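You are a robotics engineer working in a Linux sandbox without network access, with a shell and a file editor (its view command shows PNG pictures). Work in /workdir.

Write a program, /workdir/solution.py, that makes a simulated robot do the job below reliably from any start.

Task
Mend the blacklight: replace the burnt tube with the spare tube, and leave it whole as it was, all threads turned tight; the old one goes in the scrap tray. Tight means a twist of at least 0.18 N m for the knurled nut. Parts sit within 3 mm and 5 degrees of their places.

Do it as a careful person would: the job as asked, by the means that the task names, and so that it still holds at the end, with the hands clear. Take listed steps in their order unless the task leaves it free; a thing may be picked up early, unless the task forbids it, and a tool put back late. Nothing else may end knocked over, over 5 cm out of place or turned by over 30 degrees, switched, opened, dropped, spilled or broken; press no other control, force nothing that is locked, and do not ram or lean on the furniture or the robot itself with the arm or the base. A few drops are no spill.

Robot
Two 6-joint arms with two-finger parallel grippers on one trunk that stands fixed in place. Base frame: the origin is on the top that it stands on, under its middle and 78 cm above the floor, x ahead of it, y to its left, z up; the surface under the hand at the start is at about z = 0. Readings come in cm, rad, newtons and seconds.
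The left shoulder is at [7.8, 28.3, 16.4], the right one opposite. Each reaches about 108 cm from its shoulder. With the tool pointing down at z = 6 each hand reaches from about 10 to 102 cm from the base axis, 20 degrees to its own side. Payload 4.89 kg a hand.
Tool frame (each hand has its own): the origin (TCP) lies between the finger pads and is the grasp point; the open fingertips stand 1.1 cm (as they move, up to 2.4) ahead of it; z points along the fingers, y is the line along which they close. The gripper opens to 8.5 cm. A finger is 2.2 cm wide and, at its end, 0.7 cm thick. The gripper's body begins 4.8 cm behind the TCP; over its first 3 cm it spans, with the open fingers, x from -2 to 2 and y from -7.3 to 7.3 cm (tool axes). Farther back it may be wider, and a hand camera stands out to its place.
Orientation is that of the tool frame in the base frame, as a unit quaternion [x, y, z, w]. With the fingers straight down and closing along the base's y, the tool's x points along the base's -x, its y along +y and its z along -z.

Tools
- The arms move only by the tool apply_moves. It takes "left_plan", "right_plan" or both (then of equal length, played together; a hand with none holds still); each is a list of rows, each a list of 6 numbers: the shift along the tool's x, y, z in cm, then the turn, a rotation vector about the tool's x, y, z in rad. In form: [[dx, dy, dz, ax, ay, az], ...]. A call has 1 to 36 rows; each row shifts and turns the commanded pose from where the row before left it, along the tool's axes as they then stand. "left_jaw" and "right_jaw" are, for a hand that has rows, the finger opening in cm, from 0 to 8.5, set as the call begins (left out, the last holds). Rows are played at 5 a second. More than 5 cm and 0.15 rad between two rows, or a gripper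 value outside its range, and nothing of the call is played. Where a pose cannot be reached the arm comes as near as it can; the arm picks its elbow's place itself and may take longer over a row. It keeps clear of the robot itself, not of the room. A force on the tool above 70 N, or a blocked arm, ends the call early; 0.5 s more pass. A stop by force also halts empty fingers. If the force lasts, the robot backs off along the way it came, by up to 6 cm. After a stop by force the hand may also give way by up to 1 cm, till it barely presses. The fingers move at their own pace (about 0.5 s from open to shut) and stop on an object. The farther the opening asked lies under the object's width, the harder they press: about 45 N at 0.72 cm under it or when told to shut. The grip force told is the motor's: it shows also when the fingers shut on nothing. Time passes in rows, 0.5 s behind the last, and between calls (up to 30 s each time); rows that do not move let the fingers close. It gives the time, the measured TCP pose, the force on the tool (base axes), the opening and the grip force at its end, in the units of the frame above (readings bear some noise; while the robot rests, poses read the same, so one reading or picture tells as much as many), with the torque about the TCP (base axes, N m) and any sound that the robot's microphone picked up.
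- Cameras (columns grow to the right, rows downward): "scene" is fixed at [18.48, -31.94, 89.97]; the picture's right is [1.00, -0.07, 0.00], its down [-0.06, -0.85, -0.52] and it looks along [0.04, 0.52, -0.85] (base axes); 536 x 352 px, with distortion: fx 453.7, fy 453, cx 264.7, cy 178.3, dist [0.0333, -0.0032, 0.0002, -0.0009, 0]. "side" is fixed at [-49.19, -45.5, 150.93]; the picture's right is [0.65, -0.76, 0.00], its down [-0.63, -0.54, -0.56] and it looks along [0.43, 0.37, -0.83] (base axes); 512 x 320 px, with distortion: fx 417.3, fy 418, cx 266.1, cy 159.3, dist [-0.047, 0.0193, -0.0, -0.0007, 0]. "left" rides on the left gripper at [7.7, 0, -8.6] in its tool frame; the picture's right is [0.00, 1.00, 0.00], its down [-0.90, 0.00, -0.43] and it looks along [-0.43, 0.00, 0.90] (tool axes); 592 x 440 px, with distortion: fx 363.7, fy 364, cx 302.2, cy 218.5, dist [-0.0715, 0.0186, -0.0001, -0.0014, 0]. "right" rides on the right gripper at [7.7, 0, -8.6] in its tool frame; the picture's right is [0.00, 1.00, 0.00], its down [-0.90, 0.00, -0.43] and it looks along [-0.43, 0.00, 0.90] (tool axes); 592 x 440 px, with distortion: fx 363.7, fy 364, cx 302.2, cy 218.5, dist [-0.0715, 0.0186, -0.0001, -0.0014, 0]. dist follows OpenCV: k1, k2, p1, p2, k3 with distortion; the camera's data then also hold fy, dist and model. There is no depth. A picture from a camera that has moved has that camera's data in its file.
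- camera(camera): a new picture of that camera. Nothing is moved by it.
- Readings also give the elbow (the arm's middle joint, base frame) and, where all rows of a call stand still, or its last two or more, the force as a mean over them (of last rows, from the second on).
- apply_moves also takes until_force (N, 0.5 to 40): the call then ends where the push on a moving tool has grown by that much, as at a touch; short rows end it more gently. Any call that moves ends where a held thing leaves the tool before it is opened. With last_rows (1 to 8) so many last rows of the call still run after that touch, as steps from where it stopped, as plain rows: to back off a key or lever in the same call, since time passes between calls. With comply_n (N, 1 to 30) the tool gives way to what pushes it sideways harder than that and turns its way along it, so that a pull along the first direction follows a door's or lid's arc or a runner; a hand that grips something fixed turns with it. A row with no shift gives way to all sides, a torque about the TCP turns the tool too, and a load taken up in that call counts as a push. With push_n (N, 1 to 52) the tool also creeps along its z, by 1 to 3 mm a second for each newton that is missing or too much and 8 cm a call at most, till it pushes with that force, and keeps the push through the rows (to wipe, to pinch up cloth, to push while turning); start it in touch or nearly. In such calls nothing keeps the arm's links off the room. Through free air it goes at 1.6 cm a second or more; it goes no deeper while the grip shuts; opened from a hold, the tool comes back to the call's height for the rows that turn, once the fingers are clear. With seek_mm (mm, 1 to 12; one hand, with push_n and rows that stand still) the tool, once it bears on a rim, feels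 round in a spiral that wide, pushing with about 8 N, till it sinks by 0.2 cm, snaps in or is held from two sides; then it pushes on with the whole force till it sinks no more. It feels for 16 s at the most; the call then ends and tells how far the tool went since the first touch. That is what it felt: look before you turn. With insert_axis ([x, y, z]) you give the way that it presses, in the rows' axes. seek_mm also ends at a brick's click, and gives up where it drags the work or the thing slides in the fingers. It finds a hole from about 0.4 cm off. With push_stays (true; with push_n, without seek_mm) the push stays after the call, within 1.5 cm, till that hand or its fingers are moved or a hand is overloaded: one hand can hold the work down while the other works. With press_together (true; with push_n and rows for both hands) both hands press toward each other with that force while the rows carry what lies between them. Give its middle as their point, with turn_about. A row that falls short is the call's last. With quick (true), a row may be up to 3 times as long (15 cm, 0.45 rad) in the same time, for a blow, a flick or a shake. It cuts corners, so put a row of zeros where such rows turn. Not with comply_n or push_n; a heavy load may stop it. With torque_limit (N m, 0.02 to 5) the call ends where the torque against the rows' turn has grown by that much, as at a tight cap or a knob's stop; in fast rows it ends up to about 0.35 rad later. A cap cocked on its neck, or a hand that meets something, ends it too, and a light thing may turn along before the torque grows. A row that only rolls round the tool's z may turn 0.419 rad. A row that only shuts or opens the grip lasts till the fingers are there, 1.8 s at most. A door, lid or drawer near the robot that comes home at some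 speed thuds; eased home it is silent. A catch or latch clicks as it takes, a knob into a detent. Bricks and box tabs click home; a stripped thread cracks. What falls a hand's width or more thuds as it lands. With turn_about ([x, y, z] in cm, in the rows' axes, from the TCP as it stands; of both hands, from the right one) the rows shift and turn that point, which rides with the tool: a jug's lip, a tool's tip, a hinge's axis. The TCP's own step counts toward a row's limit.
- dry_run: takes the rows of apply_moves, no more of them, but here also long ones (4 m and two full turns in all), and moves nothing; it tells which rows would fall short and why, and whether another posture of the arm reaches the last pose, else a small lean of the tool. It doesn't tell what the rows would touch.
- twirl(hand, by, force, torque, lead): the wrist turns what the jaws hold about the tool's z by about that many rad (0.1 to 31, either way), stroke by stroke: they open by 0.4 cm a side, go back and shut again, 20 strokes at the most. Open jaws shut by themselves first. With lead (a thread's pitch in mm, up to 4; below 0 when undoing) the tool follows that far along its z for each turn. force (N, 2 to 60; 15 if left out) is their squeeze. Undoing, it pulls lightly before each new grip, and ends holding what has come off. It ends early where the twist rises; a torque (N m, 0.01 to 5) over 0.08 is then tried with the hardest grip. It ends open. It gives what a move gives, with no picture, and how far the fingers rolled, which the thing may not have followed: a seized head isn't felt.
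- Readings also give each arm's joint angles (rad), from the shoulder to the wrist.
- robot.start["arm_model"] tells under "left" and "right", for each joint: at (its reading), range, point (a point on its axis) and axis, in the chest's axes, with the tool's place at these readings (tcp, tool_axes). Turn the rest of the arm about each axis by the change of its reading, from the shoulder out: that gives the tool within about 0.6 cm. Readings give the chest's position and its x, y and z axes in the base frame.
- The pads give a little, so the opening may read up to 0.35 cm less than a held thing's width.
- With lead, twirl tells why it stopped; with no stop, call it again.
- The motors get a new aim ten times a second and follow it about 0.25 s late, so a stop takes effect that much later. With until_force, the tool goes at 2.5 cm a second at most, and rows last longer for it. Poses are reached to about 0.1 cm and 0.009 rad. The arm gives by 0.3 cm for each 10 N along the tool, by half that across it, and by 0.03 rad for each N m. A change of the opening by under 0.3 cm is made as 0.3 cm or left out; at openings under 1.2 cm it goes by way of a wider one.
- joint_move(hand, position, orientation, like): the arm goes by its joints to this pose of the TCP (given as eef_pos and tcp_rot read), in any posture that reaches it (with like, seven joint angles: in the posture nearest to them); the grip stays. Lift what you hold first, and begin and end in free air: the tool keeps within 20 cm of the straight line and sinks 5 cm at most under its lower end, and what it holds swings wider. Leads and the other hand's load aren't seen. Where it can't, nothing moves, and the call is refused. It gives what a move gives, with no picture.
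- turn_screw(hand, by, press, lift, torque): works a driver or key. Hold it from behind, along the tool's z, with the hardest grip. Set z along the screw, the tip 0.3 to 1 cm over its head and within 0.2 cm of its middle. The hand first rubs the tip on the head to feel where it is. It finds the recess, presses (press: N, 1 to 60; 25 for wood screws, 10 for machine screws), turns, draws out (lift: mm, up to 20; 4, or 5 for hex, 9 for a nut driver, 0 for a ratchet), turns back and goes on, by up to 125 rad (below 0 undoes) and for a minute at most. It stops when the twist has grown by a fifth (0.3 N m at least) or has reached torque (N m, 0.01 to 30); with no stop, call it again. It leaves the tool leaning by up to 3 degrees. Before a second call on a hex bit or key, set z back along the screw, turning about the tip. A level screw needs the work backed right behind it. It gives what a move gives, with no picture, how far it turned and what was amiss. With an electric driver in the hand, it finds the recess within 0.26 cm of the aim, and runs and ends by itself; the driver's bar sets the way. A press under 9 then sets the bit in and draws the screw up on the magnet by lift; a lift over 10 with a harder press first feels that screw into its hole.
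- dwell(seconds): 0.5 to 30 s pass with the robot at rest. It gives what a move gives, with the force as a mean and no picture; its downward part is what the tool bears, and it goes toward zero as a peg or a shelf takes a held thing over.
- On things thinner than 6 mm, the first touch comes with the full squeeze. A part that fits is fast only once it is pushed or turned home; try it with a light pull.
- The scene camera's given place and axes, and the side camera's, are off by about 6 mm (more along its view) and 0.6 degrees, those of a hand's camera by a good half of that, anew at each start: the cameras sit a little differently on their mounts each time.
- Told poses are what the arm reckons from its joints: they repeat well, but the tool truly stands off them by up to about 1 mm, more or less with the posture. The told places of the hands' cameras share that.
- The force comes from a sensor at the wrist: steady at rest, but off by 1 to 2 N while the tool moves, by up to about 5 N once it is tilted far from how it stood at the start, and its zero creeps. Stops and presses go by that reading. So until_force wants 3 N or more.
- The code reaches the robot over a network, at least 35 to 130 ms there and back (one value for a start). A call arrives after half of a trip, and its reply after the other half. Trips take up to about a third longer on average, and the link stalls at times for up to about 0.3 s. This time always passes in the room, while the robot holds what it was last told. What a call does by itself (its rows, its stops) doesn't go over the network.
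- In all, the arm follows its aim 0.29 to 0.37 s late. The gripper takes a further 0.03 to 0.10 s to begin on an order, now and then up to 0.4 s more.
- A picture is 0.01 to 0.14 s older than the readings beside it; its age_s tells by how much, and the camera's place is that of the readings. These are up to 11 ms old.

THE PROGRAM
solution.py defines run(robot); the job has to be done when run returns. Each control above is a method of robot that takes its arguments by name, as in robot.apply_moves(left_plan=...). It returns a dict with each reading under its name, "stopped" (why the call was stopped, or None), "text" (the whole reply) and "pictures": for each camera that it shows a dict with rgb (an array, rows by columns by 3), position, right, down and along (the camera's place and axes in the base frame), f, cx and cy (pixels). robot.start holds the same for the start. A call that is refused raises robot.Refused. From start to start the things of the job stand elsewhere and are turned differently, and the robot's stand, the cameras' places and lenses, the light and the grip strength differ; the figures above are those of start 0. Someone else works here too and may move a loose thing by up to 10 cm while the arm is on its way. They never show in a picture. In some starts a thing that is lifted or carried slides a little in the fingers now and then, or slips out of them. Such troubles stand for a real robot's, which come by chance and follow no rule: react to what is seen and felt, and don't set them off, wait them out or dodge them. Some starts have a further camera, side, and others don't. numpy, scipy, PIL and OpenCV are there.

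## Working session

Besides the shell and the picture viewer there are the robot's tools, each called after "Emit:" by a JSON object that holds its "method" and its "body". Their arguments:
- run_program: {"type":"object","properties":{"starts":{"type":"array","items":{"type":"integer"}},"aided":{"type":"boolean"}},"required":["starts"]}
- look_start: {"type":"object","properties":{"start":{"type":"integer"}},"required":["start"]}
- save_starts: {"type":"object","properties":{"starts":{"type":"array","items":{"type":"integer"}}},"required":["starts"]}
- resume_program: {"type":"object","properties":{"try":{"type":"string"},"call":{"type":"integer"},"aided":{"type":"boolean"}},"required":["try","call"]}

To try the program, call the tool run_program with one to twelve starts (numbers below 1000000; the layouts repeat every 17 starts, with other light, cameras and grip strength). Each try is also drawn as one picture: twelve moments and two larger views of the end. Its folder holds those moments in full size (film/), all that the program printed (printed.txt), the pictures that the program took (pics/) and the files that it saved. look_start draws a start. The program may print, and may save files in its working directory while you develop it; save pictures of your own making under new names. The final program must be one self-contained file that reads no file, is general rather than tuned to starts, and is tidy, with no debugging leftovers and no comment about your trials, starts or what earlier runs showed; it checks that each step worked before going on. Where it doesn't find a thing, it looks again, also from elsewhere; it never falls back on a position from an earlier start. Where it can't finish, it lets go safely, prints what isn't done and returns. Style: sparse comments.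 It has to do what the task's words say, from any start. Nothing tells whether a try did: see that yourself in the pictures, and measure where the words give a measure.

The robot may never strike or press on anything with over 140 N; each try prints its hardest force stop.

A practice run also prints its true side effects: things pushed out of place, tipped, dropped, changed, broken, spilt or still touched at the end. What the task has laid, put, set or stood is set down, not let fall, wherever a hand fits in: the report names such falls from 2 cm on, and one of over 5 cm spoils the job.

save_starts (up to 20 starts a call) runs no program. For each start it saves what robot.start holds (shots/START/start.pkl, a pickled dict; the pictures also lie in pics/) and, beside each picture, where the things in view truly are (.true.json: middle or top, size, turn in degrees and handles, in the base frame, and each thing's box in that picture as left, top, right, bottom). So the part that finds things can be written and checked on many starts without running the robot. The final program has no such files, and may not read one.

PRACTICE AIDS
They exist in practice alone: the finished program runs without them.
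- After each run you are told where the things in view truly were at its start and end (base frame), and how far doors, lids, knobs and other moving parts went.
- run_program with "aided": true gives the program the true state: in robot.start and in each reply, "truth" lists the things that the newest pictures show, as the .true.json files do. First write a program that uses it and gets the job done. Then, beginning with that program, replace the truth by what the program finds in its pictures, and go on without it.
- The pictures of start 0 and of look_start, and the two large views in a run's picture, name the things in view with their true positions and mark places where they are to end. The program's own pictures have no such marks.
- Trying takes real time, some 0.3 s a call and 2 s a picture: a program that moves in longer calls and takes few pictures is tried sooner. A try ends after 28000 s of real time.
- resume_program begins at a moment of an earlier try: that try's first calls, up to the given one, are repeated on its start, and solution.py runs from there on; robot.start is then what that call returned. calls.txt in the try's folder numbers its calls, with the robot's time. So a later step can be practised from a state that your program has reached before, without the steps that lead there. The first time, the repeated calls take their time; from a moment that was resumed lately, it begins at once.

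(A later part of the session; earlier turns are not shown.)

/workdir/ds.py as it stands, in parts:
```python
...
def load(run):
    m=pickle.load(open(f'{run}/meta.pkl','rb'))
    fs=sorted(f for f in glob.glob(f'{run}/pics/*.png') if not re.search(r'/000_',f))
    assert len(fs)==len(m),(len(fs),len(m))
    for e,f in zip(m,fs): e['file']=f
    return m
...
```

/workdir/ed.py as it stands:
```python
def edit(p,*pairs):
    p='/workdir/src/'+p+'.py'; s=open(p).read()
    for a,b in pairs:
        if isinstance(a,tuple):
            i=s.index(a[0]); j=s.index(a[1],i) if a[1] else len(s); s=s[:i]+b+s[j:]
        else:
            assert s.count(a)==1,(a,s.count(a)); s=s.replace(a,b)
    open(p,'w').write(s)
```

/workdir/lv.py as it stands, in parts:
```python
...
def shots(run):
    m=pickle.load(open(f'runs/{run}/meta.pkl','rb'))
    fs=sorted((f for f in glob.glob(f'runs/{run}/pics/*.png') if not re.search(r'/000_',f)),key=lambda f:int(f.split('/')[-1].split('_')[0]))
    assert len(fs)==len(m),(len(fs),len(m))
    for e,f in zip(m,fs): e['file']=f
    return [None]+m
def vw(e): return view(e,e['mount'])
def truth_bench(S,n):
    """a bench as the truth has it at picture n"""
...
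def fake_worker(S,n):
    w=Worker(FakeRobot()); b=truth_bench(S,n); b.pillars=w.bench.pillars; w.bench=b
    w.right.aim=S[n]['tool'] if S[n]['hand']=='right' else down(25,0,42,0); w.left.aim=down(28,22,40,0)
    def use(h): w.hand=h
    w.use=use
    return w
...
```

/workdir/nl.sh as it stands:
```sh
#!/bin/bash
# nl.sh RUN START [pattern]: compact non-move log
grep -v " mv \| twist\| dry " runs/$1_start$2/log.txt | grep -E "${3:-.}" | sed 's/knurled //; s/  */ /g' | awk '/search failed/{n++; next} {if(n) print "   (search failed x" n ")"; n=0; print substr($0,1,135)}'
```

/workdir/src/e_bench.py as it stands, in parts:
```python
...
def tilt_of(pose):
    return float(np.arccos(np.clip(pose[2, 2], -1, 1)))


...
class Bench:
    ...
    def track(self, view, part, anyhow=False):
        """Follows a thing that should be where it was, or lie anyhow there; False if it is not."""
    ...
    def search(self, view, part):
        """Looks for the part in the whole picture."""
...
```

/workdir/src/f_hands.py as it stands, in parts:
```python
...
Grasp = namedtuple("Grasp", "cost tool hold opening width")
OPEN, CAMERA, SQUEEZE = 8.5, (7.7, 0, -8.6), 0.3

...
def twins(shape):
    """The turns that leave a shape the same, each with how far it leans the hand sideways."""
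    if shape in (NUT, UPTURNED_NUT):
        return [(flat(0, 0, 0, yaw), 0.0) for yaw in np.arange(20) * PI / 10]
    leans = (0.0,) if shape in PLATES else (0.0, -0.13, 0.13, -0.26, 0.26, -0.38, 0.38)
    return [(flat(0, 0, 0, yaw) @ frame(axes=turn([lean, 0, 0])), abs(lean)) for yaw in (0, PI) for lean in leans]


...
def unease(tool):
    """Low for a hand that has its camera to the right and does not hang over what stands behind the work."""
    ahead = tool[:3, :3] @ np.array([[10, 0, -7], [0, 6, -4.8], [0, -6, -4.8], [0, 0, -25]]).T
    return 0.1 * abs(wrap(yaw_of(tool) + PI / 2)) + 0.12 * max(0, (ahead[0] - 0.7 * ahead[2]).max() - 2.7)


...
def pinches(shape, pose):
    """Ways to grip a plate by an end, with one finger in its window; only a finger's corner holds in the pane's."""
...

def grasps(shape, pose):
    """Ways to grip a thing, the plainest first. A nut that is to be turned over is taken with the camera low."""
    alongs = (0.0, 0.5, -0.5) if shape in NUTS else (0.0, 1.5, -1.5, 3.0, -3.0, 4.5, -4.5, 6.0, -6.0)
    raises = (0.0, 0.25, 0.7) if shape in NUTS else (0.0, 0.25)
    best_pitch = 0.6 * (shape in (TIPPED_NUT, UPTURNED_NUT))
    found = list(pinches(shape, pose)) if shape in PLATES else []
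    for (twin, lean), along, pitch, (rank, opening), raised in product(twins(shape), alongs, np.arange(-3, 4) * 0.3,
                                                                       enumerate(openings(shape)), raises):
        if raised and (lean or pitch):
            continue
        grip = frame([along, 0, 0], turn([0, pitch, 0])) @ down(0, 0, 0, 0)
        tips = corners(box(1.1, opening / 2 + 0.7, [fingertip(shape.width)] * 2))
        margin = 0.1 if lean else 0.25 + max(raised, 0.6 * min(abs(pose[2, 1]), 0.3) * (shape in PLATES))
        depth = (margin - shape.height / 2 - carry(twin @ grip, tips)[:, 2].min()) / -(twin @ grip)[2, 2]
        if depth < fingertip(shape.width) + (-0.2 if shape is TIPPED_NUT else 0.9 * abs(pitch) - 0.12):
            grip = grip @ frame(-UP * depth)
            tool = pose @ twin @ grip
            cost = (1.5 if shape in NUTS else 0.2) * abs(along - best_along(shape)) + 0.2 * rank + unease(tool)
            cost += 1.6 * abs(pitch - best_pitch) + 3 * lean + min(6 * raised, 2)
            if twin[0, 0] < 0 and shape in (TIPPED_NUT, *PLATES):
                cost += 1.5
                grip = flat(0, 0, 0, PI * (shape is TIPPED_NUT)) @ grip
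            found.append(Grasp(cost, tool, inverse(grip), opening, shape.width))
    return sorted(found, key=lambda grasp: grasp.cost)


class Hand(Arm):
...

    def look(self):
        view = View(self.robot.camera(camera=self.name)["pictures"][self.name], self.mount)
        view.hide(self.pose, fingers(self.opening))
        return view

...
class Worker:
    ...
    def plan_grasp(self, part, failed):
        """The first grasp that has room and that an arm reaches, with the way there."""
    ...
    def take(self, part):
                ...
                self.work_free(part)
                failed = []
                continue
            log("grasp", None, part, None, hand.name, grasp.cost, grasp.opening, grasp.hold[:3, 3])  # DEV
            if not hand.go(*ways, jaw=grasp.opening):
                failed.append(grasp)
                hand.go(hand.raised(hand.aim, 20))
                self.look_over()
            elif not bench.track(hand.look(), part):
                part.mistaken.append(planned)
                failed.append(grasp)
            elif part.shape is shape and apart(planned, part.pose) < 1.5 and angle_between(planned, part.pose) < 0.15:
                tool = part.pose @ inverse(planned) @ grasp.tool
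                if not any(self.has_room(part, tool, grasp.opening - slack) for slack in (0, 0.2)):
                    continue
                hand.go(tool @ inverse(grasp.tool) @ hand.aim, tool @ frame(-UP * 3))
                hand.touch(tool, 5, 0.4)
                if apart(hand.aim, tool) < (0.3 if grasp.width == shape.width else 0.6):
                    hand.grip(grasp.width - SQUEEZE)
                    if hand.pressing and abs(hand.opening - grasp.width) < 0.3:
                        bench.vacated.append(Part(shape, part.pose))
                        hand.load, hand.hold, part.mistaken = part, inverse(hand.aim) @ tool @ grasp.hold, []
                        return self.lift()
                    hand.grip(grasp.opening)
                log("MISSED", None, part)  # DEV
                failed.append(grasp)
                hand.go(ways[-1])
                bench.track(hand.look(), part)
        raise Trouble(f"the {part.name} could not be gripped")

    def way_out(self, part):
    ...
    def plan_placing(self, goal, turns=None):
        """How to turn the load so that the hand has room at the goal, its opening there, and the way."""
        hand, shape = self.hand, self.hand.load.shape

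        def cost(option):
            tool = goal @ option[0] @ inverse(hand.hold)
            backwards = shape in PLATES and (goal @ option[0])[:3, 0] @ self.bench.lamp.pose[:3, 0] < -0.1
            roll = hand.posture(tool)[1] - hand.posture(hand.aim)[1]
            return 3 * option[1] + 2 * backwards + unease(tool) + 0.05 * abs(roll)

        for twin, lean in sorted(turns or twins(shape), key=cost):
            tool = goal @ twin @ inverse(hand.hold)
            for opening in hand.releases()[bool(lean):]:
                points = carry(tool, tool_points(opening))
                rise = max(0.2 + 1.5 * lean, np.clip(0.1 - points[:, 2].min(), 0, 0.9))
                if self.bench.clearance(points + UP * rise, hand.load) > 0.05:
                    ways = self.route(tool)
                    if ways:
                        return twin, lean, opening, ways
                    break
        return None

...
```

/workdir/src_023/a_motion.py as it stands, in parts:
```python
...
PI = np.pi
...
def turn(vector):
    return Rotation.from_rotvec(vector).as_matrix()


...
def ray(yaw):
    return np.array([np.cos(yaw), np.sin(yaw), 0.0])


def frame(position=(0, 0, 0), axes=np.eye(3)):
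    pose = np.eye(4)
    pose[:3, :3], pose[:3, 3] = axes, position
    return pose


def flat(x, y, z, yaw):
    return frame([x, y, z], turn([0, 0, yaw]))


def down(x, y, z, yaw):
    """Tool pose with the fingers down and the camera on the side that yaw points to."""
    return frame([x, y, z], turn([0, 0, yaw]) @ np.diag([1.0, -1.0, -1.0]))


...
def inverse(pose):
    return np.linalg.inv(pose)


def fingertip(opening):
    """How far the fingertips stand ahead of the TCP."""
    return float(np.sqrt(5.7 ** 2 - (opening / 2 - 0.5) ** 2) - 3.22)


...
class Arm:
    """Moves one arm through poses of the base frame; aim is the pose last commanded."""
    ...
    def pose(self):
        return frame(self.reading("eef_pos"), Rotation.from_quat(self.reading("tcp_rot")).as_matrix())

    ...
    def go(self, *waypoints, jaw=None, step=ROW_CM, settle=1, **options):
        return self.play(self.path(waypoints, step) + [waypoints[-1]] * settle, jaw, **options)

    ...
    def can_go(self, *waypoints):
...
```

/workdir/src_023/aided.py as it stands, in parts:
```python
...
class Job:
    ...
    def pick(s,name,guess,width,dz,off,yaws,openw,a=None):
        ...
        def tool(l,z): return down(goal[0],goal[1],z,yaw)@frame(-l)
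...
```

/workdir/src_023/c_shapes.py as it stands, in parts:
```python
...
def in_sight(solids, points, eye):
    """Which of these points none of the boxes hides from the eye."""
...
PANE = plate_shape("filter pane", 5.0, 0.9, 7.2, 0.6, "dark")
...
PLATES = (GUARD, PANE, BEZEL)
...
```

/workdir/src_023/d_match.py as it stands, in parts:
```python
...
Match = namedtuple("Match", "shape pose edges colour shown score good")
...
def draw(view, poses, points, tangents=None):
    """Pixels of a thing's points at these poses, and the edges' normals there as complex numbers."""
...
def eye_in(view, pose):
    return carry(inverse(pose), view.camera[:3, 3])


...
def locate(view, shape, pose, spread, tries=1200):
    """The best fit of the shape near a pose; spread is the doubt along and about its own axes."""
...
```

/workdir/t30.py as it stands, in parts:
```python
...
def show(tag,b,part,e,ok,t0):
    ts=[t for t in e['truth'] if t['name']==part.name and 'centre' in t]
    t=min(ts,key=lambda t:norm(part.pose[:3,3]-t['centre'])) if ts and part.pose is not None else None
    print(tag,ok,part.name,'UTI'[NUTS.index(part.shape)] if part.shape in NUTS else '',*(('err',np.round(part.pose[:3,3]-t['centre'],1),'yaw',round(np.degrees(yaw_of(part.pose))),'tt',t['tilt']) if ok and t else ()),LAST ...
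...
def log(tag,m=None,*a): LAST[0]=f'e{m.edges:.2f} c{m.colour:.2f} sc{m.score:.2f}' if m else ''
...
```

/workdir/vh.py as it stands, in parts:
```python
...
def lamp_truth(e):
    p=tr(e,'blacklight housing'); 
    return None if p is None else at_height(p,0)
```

View /workdir/v/a.png

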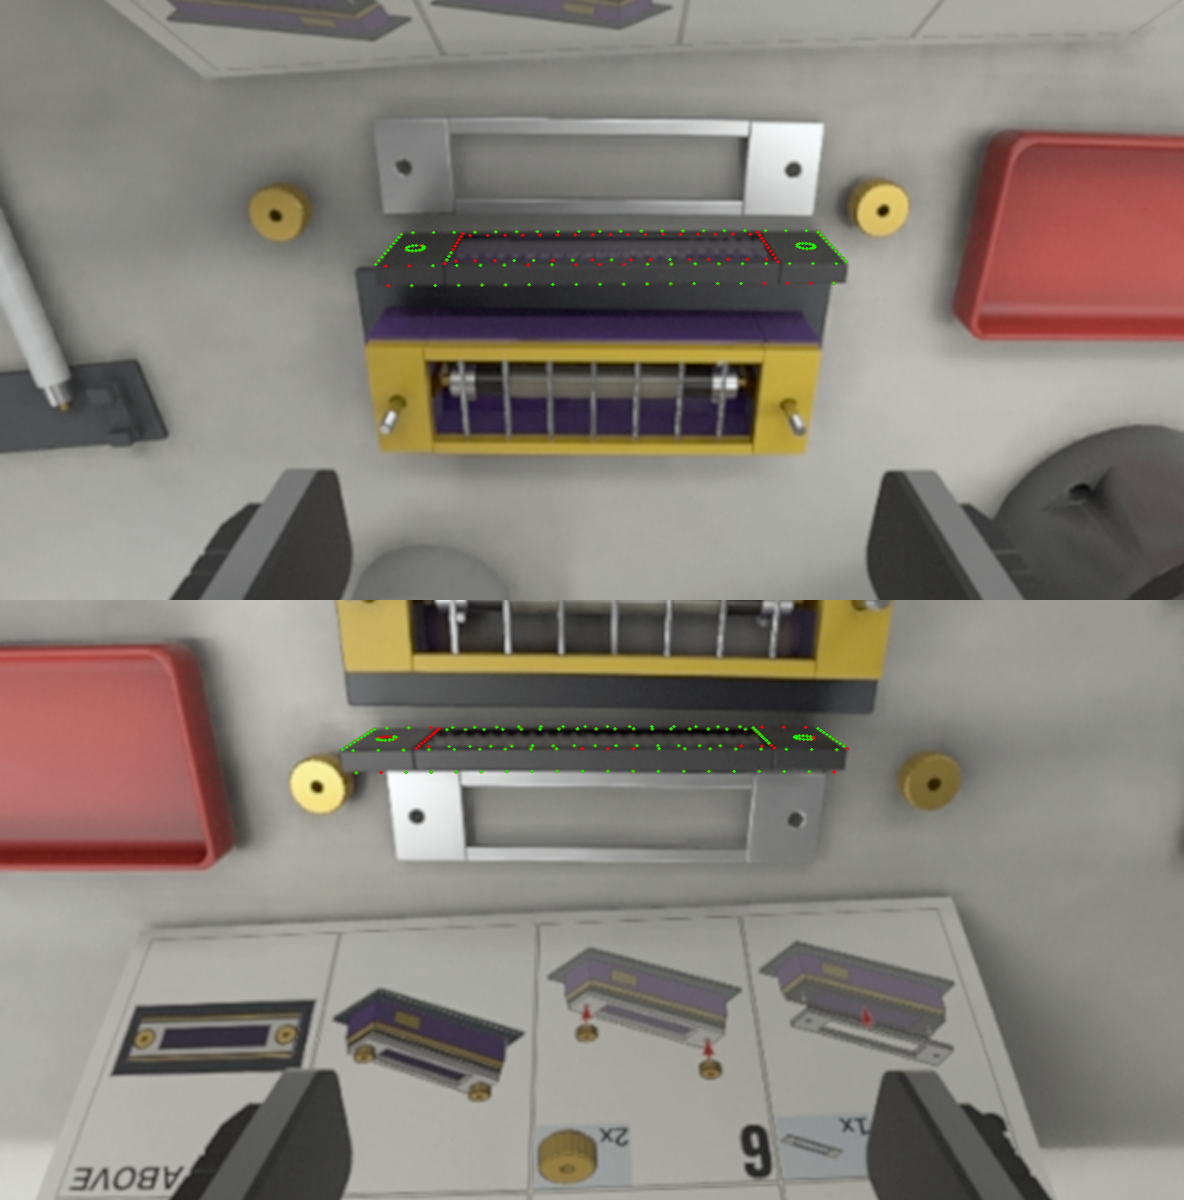

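```bash
cd /workdir && cat > t47.py <<'E'
from t30 import *
def chan(v):
    grey = np.median(v.rgb[:260][v.rgb[:260].mean(2) > np.percentile(v.rgb[:260].mean(2), 55)], 0)
    return np.moveaxis(np.log((v.rgb + 8) / (grey + 8)), 2, 0)
S=shots('023_start30')
for n in (27,28,29,30,31,35,36):
    v=vw(S[n]); r,g,b=chan(v); t=[t for t in S[n]['truth'] if t['name']=='filter pane'][0]
    P=flat(*t['centre'],np.radians(t['yaw']))@frame(axes=turn([PI/2,0,0]))
    if eye_in(v,P)[2]<0: P=P@frame(axes=turn([PI,0,0]))
    P=locate(v,PANE,P,[.2,.2,.2,.02,.02,.02]).pose; sp=PANE.spots['glass']; ok=in_sight(PANE.solids,sp,eye_in(v,P)); px=draw(v,P,sp)
    print(n,ok.sum(),'b-g',np.sort(v.pick(b-g,px)[ok]).round(2),'r-g',np.median(v.pick(r-g,px)).round(2),'dark spots b-g',v.pick(b-g,draw(v,P,PANE.spots['dark'])).max().round(2))
# how much of a picture has a faint purple tint
import random; random.seed(1)
for run in sorted(glob.glob('runs/02[23]_*')):
    S=shots(run[5:]); e=S[8]; v=vw(e); r,g,b=chan(v); L=lamp_truth(e)
    px=draw(v,L,np.array([(x,s*4,.8) for x in np.arange(-11,11) for s in (1,-1)])); d=v.pick(b-g,px)
    print(run[5:],'foot b-g',np.percentile(d,[10,40]).round(2),'r-g',np.percentile(v.pick(r-g,px),[10,40]).round(2),'share>0.12',((b-g>.12)&(r-g>0)).mean().round(3),'>0.3',(b-g>.3).mean().round(3))
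E
python3 t47.py
```

```text
27 12 b-g [0.12 0.12 0.13 0.14 0.16 0.17 0.17 0.2  0.22 0.23 0.25 0.27] r-g 0.05 dark spots b-g 0.17
28 6 b-g [0.03 0.04 0.04 0.04 0.04 0.05] r-g 0.0 dark spots b-g 0.07
29 12 b-g [0.1  0.1  0.11 0.11 0.12 0.12 0.12 0.12 0.12 0.12 0.13 0.15] r-g 0.03 dark spots b-g 0.1
30 6 b-g [0.03 0.03 0.03 0.04 0.05 0.05] r-g -0.0 dark spots b-g 0.1
31 6 b-g [0.07 0.07 0.08 0.08 0.08 0.09] r-g 0.02 dark spots b-g 0.07
35 6 b-g [0.07 0.07 0.08 0.08 0.08 0.09] r-g 0.02 dark spots b-g 0.07
36 6 b-g [0.02 0.02 0.03 0.03 0.04 0.04] r-g 0.0 dark spots b-g 0.07
022_start103 foot b-g [0.  0.1] r-g [-0.04 -0.02] share>0.12 0.021 >0.3 0.015
022_start104 foot b-g [0.02 0.1 ] r-g [-0.03 -0.03] share>0.12 0.021 >0.3 0.015
022_start105 foot b-g [0.01 0.1 ] r-g [-0.03 -0.02] share>0.12 0.019 >0.3 0.014
022_start106 foot b-g [0.02 0.11] r-g [-0.03 -0.02] share>0.12 0.019 >0.3 0.014
022_start112 foot b-g [0.03 0.12] r-g [-0.03 -0.02] share>0.12 0.02 >0.3 0.014
022_start113 foot b-g [0.02 0.1 ] r-g [-0.04 -0.02] share>0.12 0.02 >0.3 0.014
022_start114 foot b-g [0.01 0.1 ] r-g [-0.03 -0.02] share>0.12 0.018 >0.3 0.013
022_start115 foot b-g [0.  0.1] r-g [-0.04 -0.03] share>0.12 0.019 >0.3 0.014
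022_start116 foot b-g [0.01 0.11] r-g [-0.03 -0.02] share>0.12 0.019 >0.3 0.013
022_start117 foot b-g [-0.02  0.1 ] r-g [-0.03 -0.02] share>0.12 0.018 >0.3 0.013
022_start118 foot b-g [0.01 0.09] r-g [-0.04 -0.02] share>0.12 0.019 >0.3 0.014
023_start18 foot b-g [0.02 0.1 ] r-g [-0.04 -0.03] share>0.12 0.02 >0.3 0.013
023_start20 foot b-g [0.01 0.09] r-g [-0.04 -0.02] share>0.12 0.019 >0.3 0.014
023_start21 foot b-g [0.01 0.09] r-g [-0.03 -0.02] share>0.12 0.018 >0.3 0.014
023_start22 foot b-g [0.02 0.11] r-g [-0.03 -0.01] share>0.12 0.019 >0.3 0.014
023_start24 foot b-g [0.03 0.1 ] r-g [-0.03 -0.02] share>0.12 0.02 >0.3 0.014
023_start26 foot b-g [0.02 0.11] r-g [-0.04 -0.02] share>0.12 0.02 >0.3 0.014
023_start27 foot b-g [0.02 0.11] r-g [-0.04 -0.01] share>0.12 0.02 >0.3 0.014
023_start28 foot b-g [-0.   0.1] r-g [-0.04 -0.03] share>0.12 0.02 >0.3 0.015
023_start30 foot b-g [-0.    0.11] r-g [-0.03 -0.02] share>0.12 0.02 >0.3 0.014
023_start31 foot b-g [0.01 0.1 ] r-g [-0.03 -0.02] share>0.12 0.02 >0.3 0.014
023_start32 foot b-g [-0.03  0.1 ] r-g [-0.04 -0.02] share>0.12 0.018 >0.3 0.013
023_start33 foot b-g [0.01 0.11] r-g [-0.03 -0.01] share>0.12 0.021 >0.3 0.014
```

```bash
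cd /workdir && python3 - <<'E'
from ed import edit
edit('d_match',
 ("""    good = edges > shape.least[0] and colour > shape.least[1] and shown > 0.12
    return Match(shape, pose, edges, colour, shown, shown * (edges + 0.5 * colour - 0.5), good)
""","""    good = edges > shape.least[0] and colour > shape.least[1]
    if shape is PANE and abs(pose[2, 2]) < 0.6:  # on edge, its glass hardly shows a colour
        good = good or edges > 0.62 and colour > 0.45
    return Match(shape, pose, edges, colour, shown, shown * (edges + 0.5 * colour - 0.5), good and shown > 0.12)
"""))
E
cat > t48.py <<'E'
from t30 import *
import sys
names={'tube guard':0,'filter pane':1,'lamp bezel':2}
for run in sorted(r for a in sys.argv[1:] for r in glob.glob(f'runs/{a}*')):
    try: S=shots(run[5:])
    except Exception as x: print(run,x); continue
    L=open(run+'/log.txt').read().split('\n'); last=None; cnt=0
    for i,l in enumerate(L):
        if l.endswith(' SLIP'):
            m=re.search(r'mv . \[([^\]]*)\] y(-?\d+)',L[i-1]); last=np.array(m.group(1).split(),float); yaw=np.radians(float(m.group(2))); cnt=0
        m=re.match(r'\s*([\d.]+) search (failed )?(tube guard|filter pane|lamp bezel)',l)
        if m and last is not None and cnt<3:
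            cnt+=1
            n=min(range(1,len(S)),key=lambda n:abs(S[n]['t']-float(m.group(1))))
            b=truth_bench(S,n); v=vw(S[n]); p=b.plates[names[m.group(3)]]; p.lost=True; b.mounted.discard(p)
            p.pose=flat(*(last+[0,0,-2]-3*ray(yaw)),yaw); t0=time.time()
            ok=b.search(v,p); show(f'{run[5:]} {n} was:{"no " if m.group(2) else "yes"}',b,p,S[n],ok,t0)
            if ok: print('                               tilt',np.degrees(tilt_of(p.pose)).round(),flush=True)
E
(timeout 560 python3 t48.py 023 021 > v/t48a.txt 2>&1 &) ; timeout 560 python3 t48.py 020 019 > v/t48b.txt 2>&1; sleep 5; cat v/t48a.txt v/t48b.txt | paste -sd' ' | sed 's/ \+tilt/ tilt/g; s/ 0\([12]\)\([0-9]\)_start/\n0\1\2_s/g' | sed 's/  */ /g'
```

```text
021_start0 55 was:yes True tube guard err [-0.2 -0. 0.1] yaw -91 tt 42 e0.70 c0.99 sc0.67 6.2 tilt 49.0
021_s12 36 was:yes True filter pane err [ 0.1 -0.1 -0. ] yaw -90 tt 2 e0.84 c0.97 sc0.82 5.8 tilt 2.0
021_s12 66 was:yes True tube guard err [-0. -0.1 -0.1] yaw -90 tt 13 e0.85 c0.99 sc0.83 5.7 tilt 11.0
021_s12 68 was:yes True tube guard err [-0.1 -0.1 -0.1] yaw -90 tt 13 e0.79 c0.99 sc0.74 5.9 tilt 12.0
021_s12 70 was:yes True tube guard err [-0.1 -0.1 -0.1] yaw -90 tt 13 e0.76 c0.99 sc0.72 5.7 tilt 12.0
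021_s12 97 was:yes True tube guard err [-0.1 -0.1 -0.2] yaw -89 tt 124 e0.87 c0.99 sc0.85 6.3 tilt 57.0
021_s12 99 was:yes False tube guard 6.2
021_s12 101 was:yes False tube guard 6.4
021_s12 124 was:yes True lamp bezel e0.89 c0.99 sc0.94 7.3 tilt 0.0
021_s14 27 was:yes True filter pane err [-0.1 -0.1 -0.1] yaw -90 tt 1 e0.80 c0.98 sc0.85 5.2 tilt 0.0
021_s14 74 was:yes True lamp bezel err [-0. -0.1 0. ] yaw -93 tt 0 e0.86 c0.99 sc0.92 7.4 tilt 0.0
021_s15 71 was:yes True lamp bezel err [-0. 0. -0.1] yaw -90 tt 33 e0.80 c0.99 sc0.78 7.7 tilt 32.0
021_s15 73 was:yes True lamp bezel err [-0.1 0. -0.1] yaw -90 tt 33 e0.80 c0.99 sc0.79 7.7 tilt 32.0
021_s15 75 was:yes True lamp bezel err [-0.1 0. -0.1] yaw -90 tt 33 e0.79 c0.99 sc0.78 7.8 tilt 32.0
021_s2 41 was:yes True filter pane err [-0. 0. -0.] yaw -90 tt 2 e0.81 c0.95 sc0.75 8.0 tilt 3.0
021_s2 43 was:yes True filter pane err [-0. 0. -0.1] yaw -90 tt 2 e0.79 c0.95 sc0.74 7.9 tilt 2.0
021_s2 85 was:no False tube guard 6.1
021_s2 86 was:no True tube guard err [-0. 0. -0.2] yaw -93 tt 90 e0.73 c0.96 sc0.69 5.9 tilt 90.0
021_s2 87 was:no False tube guard 6.2
021_s6 34 was:yes True lamp bezel err [ 0. -0.1 0. ] yaw -88 tt 0 e0.71 c0.99 sc0.77 3.3 tilt 0.0
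021_s6 47 was:yes True tube guard err [-0.2 0. 0.1] yaw -90 tt 48 e0.71 c0.99 sc0.69 6.1 tilt 56.0
021_s6 49 was:yes True tube guard err [-0.2 -0.1 0.2] yaw -90 tt 48 e0.72 c0.99 sc0.70 6.0 tilt 55.0
021_s6 51 was:yes True tube guard err [-0.3 -0.1 0.3] yaw -90 tt 48 e0.70 c0.99 sc0.68 6.0 tilt 56.0
021_s8 22 was:yes True lamp bezel err [-0.1 -0. -0. ] yaw -90 tt 167 e0.88 c0.99 sc0.84 7.4 tilt 16.0
021_s8 35 was:yes True tube guard e0.80 c0.99 sc0.57 6.2 tilt 2.0
021_s8 57 was:yes True tube guard err [-0.1 -0. 0. ] yaw -90 tt 0 e0.83 c0.99 sc0.88 6.3 tilt 0.0
021_s8 79 was:yes True lamp bezel e0.86 c0.99 sc0.91 7.6 tilt 0.0
021_s9 27 was:yes True filter pane err [ 0.1 0. -0.1] yaw -90 tt 1 e0.78 c0.98 sc0.83 5.3 tilt 0.0
021_s9 67 was:yes True tube guard err [0.1 0. 0. ] yaw -90 tt 0 e0.74 c0.99 sc0.80 8.0 tilt 0.0
021_s9 78 was:yes True filter pane err [ 0.1 0. -0.1] yaw -87 tt 180 e0.82 c0.87 sc0.82 8.2 tilt 0.0
023_s18 32 was:no True tube guard err [-0.2 -0.1 -0. ] yaw -90 tt 48 e0.71 c0.99 sc0.68 6.3 tilt 54.0
023_s18 33 was:no True tube guard err [ 0.2 0. -0.4] yaw -90 tt 48 e0.68 c0.99 sc0.65 6.0 tilt 46.0
023_s18 34 was:no True tube guard err [-0.1 -0. -0.1] yaw -90 tt 48 e0.72 c0.99 sc0.71 6.2 tilt 52.0
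023_s20 62 was:yes True lamp bezel e0.85 c0.99 sc0.91 7.3 tilt 0.0
023_s21 27 was:yes True filter pane err [-0. 0. -0.1] yaw -90 tt 180 e0.86 c0.96 sc0.90 6.7 tilt 0.0
023_s21 35 was:no True tube guard err [-0.2 0.1 0.1] yaw -90 tt 46 e0.74 c0.99 sc0.73 6.2 tilt 52.0
023_s21 36 was:no True tube guard err [-0. 0.2 0.1] yaw -91 tt 46 e0.63 c0.99 sc0.62 6.2 tilt 45.0
023_s21 37 was:no True tube guard err [-0.3 0.1 -0.1] yaw -90 tt 46 e0.75 c0.99 sc0.72 6.4 tilt 51.0
023_s21 62 was:yes True tube guard err [-0. 0. -0.1] yaw -89 tt 11 e0.71 c0.99 sc0.66 5.6 tilt 9.0
023_s21 64 was:yes True tube guard err [-0.1 0.1 -0. ] yaw -89 tt 11 e0.78 c0.99 sc0.76 5.8 tilt 10.0
023_s21 66 was:yes True tube guard err [-0.1 0.1 -0. ] yaw -89 tt 11 e0.79 c0.99 sc0.76 6.1 tilt 10.0
023_s21 91 was:yes True lamp bezel e0.88 c0.99 sc0.93 7.2 tilt 0.0
019_s11 31 was:yes True tube guard err [ 0.1 -0. 0. ] yaw -90 tt 0 e0.71 c0.99 sc0.77 6.6 tilt 0.0
019_s4 60 was:yes True filter pane err [-0.1 -0. -0.1] yaw -90 tt 20 e0.60 c0.97 sc0.65 7.8 tilt 0.0
019_s4 63 was:yes True filter pane err [-0.1 -0. -0.1] yaw -90 tt 0 e0.81 c0.98 sc0.86 7.9 tilt 0.0
019_s4 66 was:yes True filter pane err [-0.1 -0.1 -0.1] yaw -89 tt 0 e0.84 c0.98 sc0.89 7.6 tilt 0.0
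019_s4 84 was:yes True filter pane err [-0.1 -0.1 -0. ] yaw 88 tt 0 e0.76 c0.98 sc0.81 2.2 tilt 0.0
019_s7 63 was:yes True lamp bezel err [0.1 0. 0. ] yaw -95 tt 0 e0.88 c0.99 sc0.84 7.7 tilt 0.0
020_s0 64 was:yes True tube guard err [-0.1 0.1 -0. ] yaw -90 tt 44 e0.71 c0.99 sc0.71 6.5 tilt 50.0
020_s0 67 was:yes True tube guard err [ 0. 0. -0.1] yaw -90 tt 12 e0.68 c0.95 sc0.61 6.0 tilt 20.0
020_s0 69 was:yes True tube guard err [ 0. -0. -0.1] yaw -90 tt 12 e0.73 c0.98 sc0.66 5.8 tilt 18.0
020_s10 48 was:yes True tube guard err [-0.1 -0. -0.2] yaw -90 tt 48 e0.63 c0.99 sc0.60 5.9 tilt 51.0
020_s10 51 was:yes True tube guard err [-0.1 -0. -0.3] yaw -91 tt 13 e0.53 c0.89 sc0.37 6.1 tilt 6.0
020_s10 53 was:yes True tube guard err [-0. 0. -0.1] yaw -90 tt 13 e0.53 c0.97 sc0.48 6.0 tilt 2.0
020_s12 39 was:yes True filter pane err [ 0. -0.1 0. ] yaw -90 tt 2 e0.84 c0.98 sc0.81 6.2 tilt 3.0
020_s12 42 was:yes True filter pane err [ 0. -0.1 -0. ] yaw -90 tt 1 e0.84 c0.97 sc0.81 6.3 tilt 1.0
020_s12 45 was:yes True filter pane err [-0.1 -0.1 -0.1] yaw -90 tt 11 e0.81 c0.98 sc0.79 6.5 tilt 11.0
020_s13 27 was:yes True filter pane err [-0.1 0.2 0. ] yaw -90 tt 2 e0.83 c0.97 sc0.80 6.2 tilt 2.0
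020_s13 30 was:yes True filter pane err [-0.1 0.1 -0.1] yaw -90 tt 1 e0.85 c0.98 sc0.82 6.2 tilt 1.0
020_s13 33 was:yes True filter pane err [-0.1 0.2 -0.1] yaw -90 tt 12 e0.84 c0.98 sc0.82 6.2 tilt 14.0
020_s14 27 was:yes True filter pane err [-0.1 -0.1 -0.1] yaw -90 tt 1 e0.74 c0.98 sc0.79 5.0 tilt 0.0
020_s14 30 was:yes True filter pane err [-0. -0. -0.1] yaw -89 tt 17 e0.84 c0.97 sc0.80 4.9 tilt 18.0
020_s14 33 was:yes True filter pane err [-0. -0. -0.2] yaw -89 tt 17 e0.84 c0.98 sc0.81 4.9 tilt 18.0
020_s15 72 was:yes True filter pane err [-0.1 0. -0.1] yaw -89 tt 0 e0.87 c0.97 sc0.92 4.6 tilt 0.0
020_s15 83 was:yes True lamp bezel err [0. 0. 0.] yaw -89 tt 0 e0.83 c0.99 sc0.89 2.4 tilt 0.0
020_s15 86 was:yes True lamp bezel err [0. 0. 0.] yaw -89 tt 0 e0.85 c0.99 sc0.91 2.4 tilt 0.0
020_s15 89 was:yes True lamp bezel err [-0. 0.1 0. ] yaw -98 tt 0 e0.90 c0.99 sc0.95 7.5 tilt 0.0
020_s2 30 was:yes True filter pane err [-0.1 -0. -0.1] yaw -90 tt 17 e0.89 c0.90 sc0.83 7.2 tilt 18.0
020_s2 33 was:yes True filter pane err [-0. -0. -0.] yaw -90 tt 0 e0.83 c0.98 sc0.87 7.4 tilt 0.0
020_s2 35 was:yes True filter pane err [-0. -0. -0.] yaw -90 tt 0 e0.83 c0.97 sc0.87 7.5 tilt 0.0
020_s4 30 was:yes True filter pane err [-0. -0.1 -0. ] yaw -91 tt 15 e0.89 c0.93 sc0.85 7.3 tilt 15.0
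020_s4 33 was:yes True filter pane err [-0. -0.1 -0.1] yaw -90 tt 11 e0.89 c0.91 sc0.83 7.3 tilt 11.0
020_s4 36 was:yes True filter pane err [-0.1 -0.1 -0.1] yaw -90 tt 11 e0.86 c0.87 sc0.77 7.5 tilt 5.0
020_s4 89 was:yes True filter pane err [-0. -0. -0.] yaw -94 tt 180 e0.86 c0.98 sc0.91 7.8 tilt 0.0
020_s4 99 was:yes True lamp bezel err [-0. -0. 0.] yaw -90 tt 0 e0.80 c0.99 sc0.86 7.9 tilt 0.0
020_s6 34 was:yes True lamp bezel err [ 0. -0. 0.] yaw -93 tt 0 e0.73 c0.99 sc0.79 3.2 tilt 0.0
020_s6 37 was:yes True lamp bezel err [ 0. -0.1 0. ] yaw -92 tt 0 e0.74 c0.99 sc0.79 3.2 tilt 0.0
020_s6 50 was:yes True tube guard err [-0.3 0. 0.1] yaw -90 tt 45 e0.70 c0.99 sc0.67 6.0 tilt 52.0
020_s6 53 was:yes True tube guard err [-0.1 -0.1 -0.1] yaw -90 tt 12 e0.65 c0.99 sc0.58 6.1 tilt 21.0
020_s6 55 was:yes True tube guard err [-0.1 -0.1 -0.1] yaw -90 tt 12 e0.68 c0.99 sc0.61 5.9 tilt 19.0
020_s8 22 was:yes True lamp bezel err [-0.1 -0.1 -0. ] yaw -91 tt 167 e0.90 c0.99 sc0.88 7.5 tilt 16.0
020_s8 25 was:yes True lamp bezel e0.84 c0.99 sc0.90 7.5 tilt 0.0
020_s8 38 was:yes True tube guard err [-0. -0.1 0. ] yaw -90 tt 0 e0.78 c0.99 sc0.84 6.7 tilt 0.0
020_s9 27 was:yes True filter pane err [ 0.1 0. -0.1] yaw -91 tt 1 e0.79 c0.98 sc0.84 5.4 tilt 0.0
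020_s9 30 was:yes True filter pane err [ 0. -0.1 -0.1] yaw -91 tt 16 e0.74 c0.96 sc0.66 5.1 tilt 12.0
020_s9 33 was:yes True filter pane err [ 0.1 0. -0.2] yaw -91 tt 17 e0.79 c0.97 sc0.74 5.1 tilt 18.0
```

```bash
cd /workdir && python3 t48.py 023_start30 && cat > t49.py <<'E'
from t30 import *
Arm.can_go.__globals__["log_dry"]=lambda *a:None
S=shots('023_start30')
n=27; b=truth_bench(S,n); v=vw(S[n]); p=b.plates[1]; p.lost=True; b.mounted.discard(p); p.pose=flat(26.5,-10.5,9.1,-PI/2)
print(b.search(v,p),p.pose.round(2))
w=fake_worker(S,n); b.pillars=w.bench.pillars; w.bench=b; g,_=w.plan_grasp(p,[]); print('   ',g and (round(g.cost,1),g.tool[:3,2].round(2),g.tool[:3,0].round(2),g.hold[:3,3].round(1)))
E
python3 t49.py; for r in 023_start18 023_start21; do ./nl.sh ${r%_*} ${r#*start} | sed -n '/guard off/,/burnt tube in/p' | cut -c1-170 | head -30; done
```

```text
023_start30 27 was:no  True filter pane  err [-0.  -0.2 -0.2] yaw -90 tt 90 e0.71 c0.54 sc0.47 4.9
                               tilt 91.0
023_start30 28 was:no  False filter pane   5.0
023_start30 29 was:no  True filter pane  err [-0.  -0.2 -0.3] yaw -90 tt 90 e0.73 c0.50 sc0.46 5.2
                               tilt 91.0
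True [[  0.    -0.02   1.    24.19]
 [ -1.     0.03   0.   -11.13]
 [ -0.03  -1.    -0.02   2.32]
 [  0.     0.     0.     1.  ]]
    None
 249.5 STEP take the tube guard off
 254.2 leaflet leaflet #29 ok e0.75 c0.78 s0.89 at [39.11 -4.81 0. ] y-96.2 t0.0 ERR [ 0.01 0.09 -13.3 ] -0.2 tt0
 254.2 track filter pane #29 ok e0.90 c0.97 s1.00 at [22.57 4.82 1.25] y-90.8 t0.0 ERR [-0.03 0.02 -0.05] 0.2 tt0
 254.2 grasp tube guard right 0.000 6.600 [-3. -0. 1.85]
 258.0 lamp blacklight #30 ok e0.98 c0.81 s1.00 at [13.05 4.98 0. ] y-90.0 t0.0 ERR [ 0.05 -0.02 0. ] -0.0 tt0
 266.1 hold tube guard #31 ok e0.64 c0.98 s0.55 at [13.02 4.91 9.03] y-89.9 t0.1 ERR [ 0.02 0.01 -0.07] 0.1 tt0 rel [-2.9 0.01 1.93]
 266.1 LAY HANDY tube guard
 266.1 FUZZ DROP tube guard [14.8 4.89 9.1 ] 1.768 9.503
 271.2 SLIP
   (search failed x4)
 311.0 search tube guard #36 ok e0.69 c0.99 s1.00 at [17.88 4.88 2.34] y-90.7 t57.7 ERR [-0.22 -0.02 -0.06] -0.7 tt48
 311.0 refresh filter pane #36 ok e0.87 c0.98 s0.86 at [22.67 4.8 1.25] y-90.9 t0.0 ERR [-0.03 0. -0.05] 0.1 tt0
 311.0 refresh nut/U #36 ok e0.87 c0.97 s1.00 at [20.94 -9.18 0.8 ] y-90.0 t0.0 ERR [-0.06 0.02 0. ] -0.0 tt0
 311.0 refresh nut/U #36 ok e0.87 c0.97 s1.00 at [21.03 19.16 0.8 ] y-90.0 t0.0 ERR [0.03 0.06 0. ] -0.0 tt0
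 311.0 grasp tube guard right 4.307 3.300 [-0.27 8.9 2.81]
 321.0 track tube guard #37 BAD e0.73 c0.61 s0.81 at [17.86 4.91 2.3 ] y-92.2 t58.8 ERR [-0.24 0.01 -0.1 ] -2.2 tt48
 327.7 MISSED tube guard
 329.1 track tube guard #38 BAD e0.73 c0.65 s0.80 at [17.8 5.3 2.08] y-91.6 t58.4 ERR [-0.4 0. -0.12] -1.6 tt44
 329.1 grasp tube guard right 4.319 3.300 [-0.27 -8.9 2.81]
 331.8 track tube guard #39 BAD e0.73 c0.65 s0.82 at [17.75 5.2 1.99] y-90.7 t57.3 ERR [-0.45 -0.1 -0.21] -0.7 tt44
 338.8 hold tube guard #40 ok e0.47 c0.98 s0.37 at [17.87 5.21 6.74] y-89.8 t56.3 ERR [-0.23 0.01 -0.16] 0.2 tt44 rel [-0.2 -8.91 2.7 ]
 338.8 LAY HANDY tube guard
 341.8 hold tube guard #41 ok e0.65 c0.98 s0.38 at [22.79 4.78 4.53] y-90.9 t1.3 ERR [ 0.09 -0.02 -0.27] 0.1 tt12 rel [-0.06 -8.89 2.72
 348.8 track tube guard #42 ok e0.78 c0.99 s0.95 at [22.73 4.77 2.1 ] y-91.2 t0.0 ERR [ 0.03 -0.03 0. ] -0.2 tt0
 348.8 STEP put the burnt tube in the scrap tray
 263.1 STEP take the tube guard off
 267.9 leaflet leaflet #32 ok e0.72 c0.73 s0.98 at [41.93 9.66 0. ] y-93.9 t0.0
 267.9 track filter pane #32 ok e0.85 c0.95 s1.00 at [27.43 0.13 1.25] y-90.1 t0.0
 267.9 grasp tube guard right 0.000 6.600 [-3. -0. 1.85]
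 271.5 lamp blacklight #33 ok e0.99 c0.81 s1.00 at [17.89 0.01 0. ] y-89.8 t0.0
 279.1 hold tube guard #34 ok e0.62 c0.98 s0.58 at [17.86 -0.04 8.99] y-89.7 t0.1 rel [-2.94 0.03 1.96]
 279.1 LAY HANDY tube guard
 279.1 FUZZ DROP tube guard [18.42 -0.03 9.12] 0.557 9.557
 283.1 SLIP
   (search failed x5)
 330.6 search tube guard #40 ok e0.72 c0.99 s1.00 at [22.8 0.16 2.02] y-89.8 t52.4 ERR [-0.3 -0.04 -0.28] 0.2 tt46
 330.6 refresh filter pane #40 BAD e0.85 c0.65 s0.87 at [27.67 0.13 1.25] y-90.2 t0.0 ERR [-0.03 0.03 -0.05] -0.2 tt180
 330.6 refresh nut/U #40 BAD e0.22 c0.50 s0.17 at [ 32.97 -14.02 0.8 ] y-108.0 t0.0 ERR [-0.43 0.38 0. ] -0.0 tt0
 330.6 refresh nut/U #40 ok e0.87 c0.97 s1.00 at [25.74 14.79 0.8 ] y-90.0 t0.0 ERR [-0.06 0.09 0. ] -0.0 tt0
 330.6 grasp tube guard right 4.586 3.300 [-0.56 -8.9 2.87]
 341.4 track tube guard #41 ok e0.61 c0.99 s0.91 at [22.84 0.3 2.55] y-89.8 t55.4 ERR [-0.26 0.1 0.25] 0.2 tt46
 348.0 hold tube guard #42 ok e0.79 c0.98 s0.40 at [23.18 0.33 6.48] y-90.1 t53.1 ERR [0.08 0.03 0.28] -0.1 tt47 rel [-0.22 -8.93 2.9 ]
 348.0 LAY HANDY tube guard
 351.1 hold tube guard #43 ok e0.81 c0.98 s0.40 at [27.45 0.15 4.35] y-90.0 t0.5 ERR [-0.05 0.05 0.15] -0.0 tt6 rel [-0.24 -8.94 2.95]
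 357.2 track tube guard #44 ok e0.77 c0.99 s0.85 at [27.45 0.03 2.1 ] y-90.0 t0.0 ERR [-0.05 0.03 0. ] -0.0 tt0
 357.2 STEP put the burnt tube in the scrap tray
```

```bash
cd /workdir && python3 - <<'E'
from ed import edit
edit('f_hands',
 ('''def grasps(shape, pose):
''','''def rail_grips(shape, pose):
    """Ways to grip a plate that stands on its edge, by its upper rail."""
    upright = frame(axes=turn([-np.sign(pose[2, 1]) * PI / 2, 0, 0]))
    for along, yaw, depth, opening in product((0, 3, -3), (0, PI), (1.8, 1.0), (2.8, 1.9)):
        grip = upright @ down(along, 0, shape.width / 2 - depth + fingertip(shape.height), yaw)
        cost = 5 - depth - 0.5 * opening + 0.2 * abs(along) + unease(pose @ grip)
        yield Grasp(cost, pose @ grip, inverse(grip), opening, shape.height)


def grasps(shape, pose):
'''),
 ('''    found = list(pinches(shape, pose)) if shape in PLATES else []
''','''    found = list(pinches(shape, pose)) if shape in PLATES else []
    if shape in PLATES and abs(pose[2, 1]) > 0.85:
        found += rail_grips(shape, pose)
'''),
 ('''    def look(self):
''','''    def turns(self):
        """How the load may be turned for setting down. A plate held by its rail is leant so that it topples flat."""
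        shape = self.load.shape
        if self.opening > RAIL_OPENING:
            return twins(shape)
        side = np.sign(inverse(self.hold)[1, 3])
        edge = frame([0, -side * shape.width / 2, -shape.top])
        return [(twin @ edge @ frame(axes=turn([side * 1.1, 0, 0])) @ inverse(edge), 0.0) for twin, _ in twins(shape)]

    def look(self):
'''),
 ("OPEN, CAMERA, SQUEEZE = 8.5, (7.7, 0, -8.6), 0.3","OPEN, RAIL_OPENING, SQUEEZE, CAMERA = 8.5, 1.05, 0.3, (7.7, 0, -8.6)"),
 ("sorted(turns or twins(shape), key=cost)","sorted(turns or hand.turns(), key=cost)"),
 ("            elif not bench.track(hand.look(), part):\n","            elif grasp.width > RAIL_OPENING and not bench.track(hand.look(), part):  # a standing plate is edge-on here\n"),
 ('''                log("MISSED", None, part)  # DEV
                failed.append(grasp)
                hand.go(ways[-1])
                bench.track(hand.look(), part)
''','''                log("MISSED", None, part)  # DEV
                failed.append(grasp)
                hand.go(ways[-1])
                if not bench.track(hand.look(), part):
                    part.mistaken.append(planned)
'''))
E
cat t41.py | head -40
```

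```text
from t30 import *
import json,time
Arm.can_go.__globals__["log_dry"]=lambda *a:None
for k in range(17):
    n={}
    for f in glob.glob(f'shots/{k}/pics/*.true.json'):
        x=json.load(open(f)); x=x if isinstance(x,list) else x.get('things',x.get('truth',x))
        for t in x: n[t['name']]=t
    P=lambda t: flat(*t['centre'],np.radians(t['yaw']))
    w=Job(FakeRobot()); b=w.bench; w.use=lambda h: setattr(w,'hand',h); w.right.aim=down(25,0,42,0); w.left.aim=down(28,22,40,0)
    L=at_height(P(n['tube guard']),0)
    if L[1,0]>0: L=L@flat(0,0,0,PI)
    b.place_lamp(L); b.spare.pose,b.spare.lost=P(n['spare tube']),False
    if 'leaflet' in n: b.leaflet.pose,b.leaflet.lost=at_height(P(n['leaflet']),0),False
    out=[]
    for p in b.nuts: b.mounted.discard(p); p.lost=True
    for p in b.plates[::-1]:
        b.mounted.discard(p); b.lamp.shape=b.lamp_as_built() if 0 else b.lamp.shape
        z={BEZEL:.4,PANE:1.25,GUARD:2.1}[p.shape]
        for y,zz,roll in ((6.0,1.1,-0.2),(5.6,1.6,0.3),(4.9,2.7,-0.8)):
            p.pose=b.lamp.pose@frame([0,y,zz],turn([roll,0,0])); w.hand=w.right
            g,_=w.plan_grasp(p,[]); out.append(f'{"P" if g.width<4 else "s"}{g.cost:.1f}{w.hand.name[0]}' if g else 'NONE')
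        p.pose=b.lamp.pose@frame([0,9.6,z]); w.hand=w.right; w.hand.load=p; out.append('H' if w.is_handy(p.pose) else 'nothandy'); w.hand.load=None
    print(k,L[:2,3].round(),*out)
```

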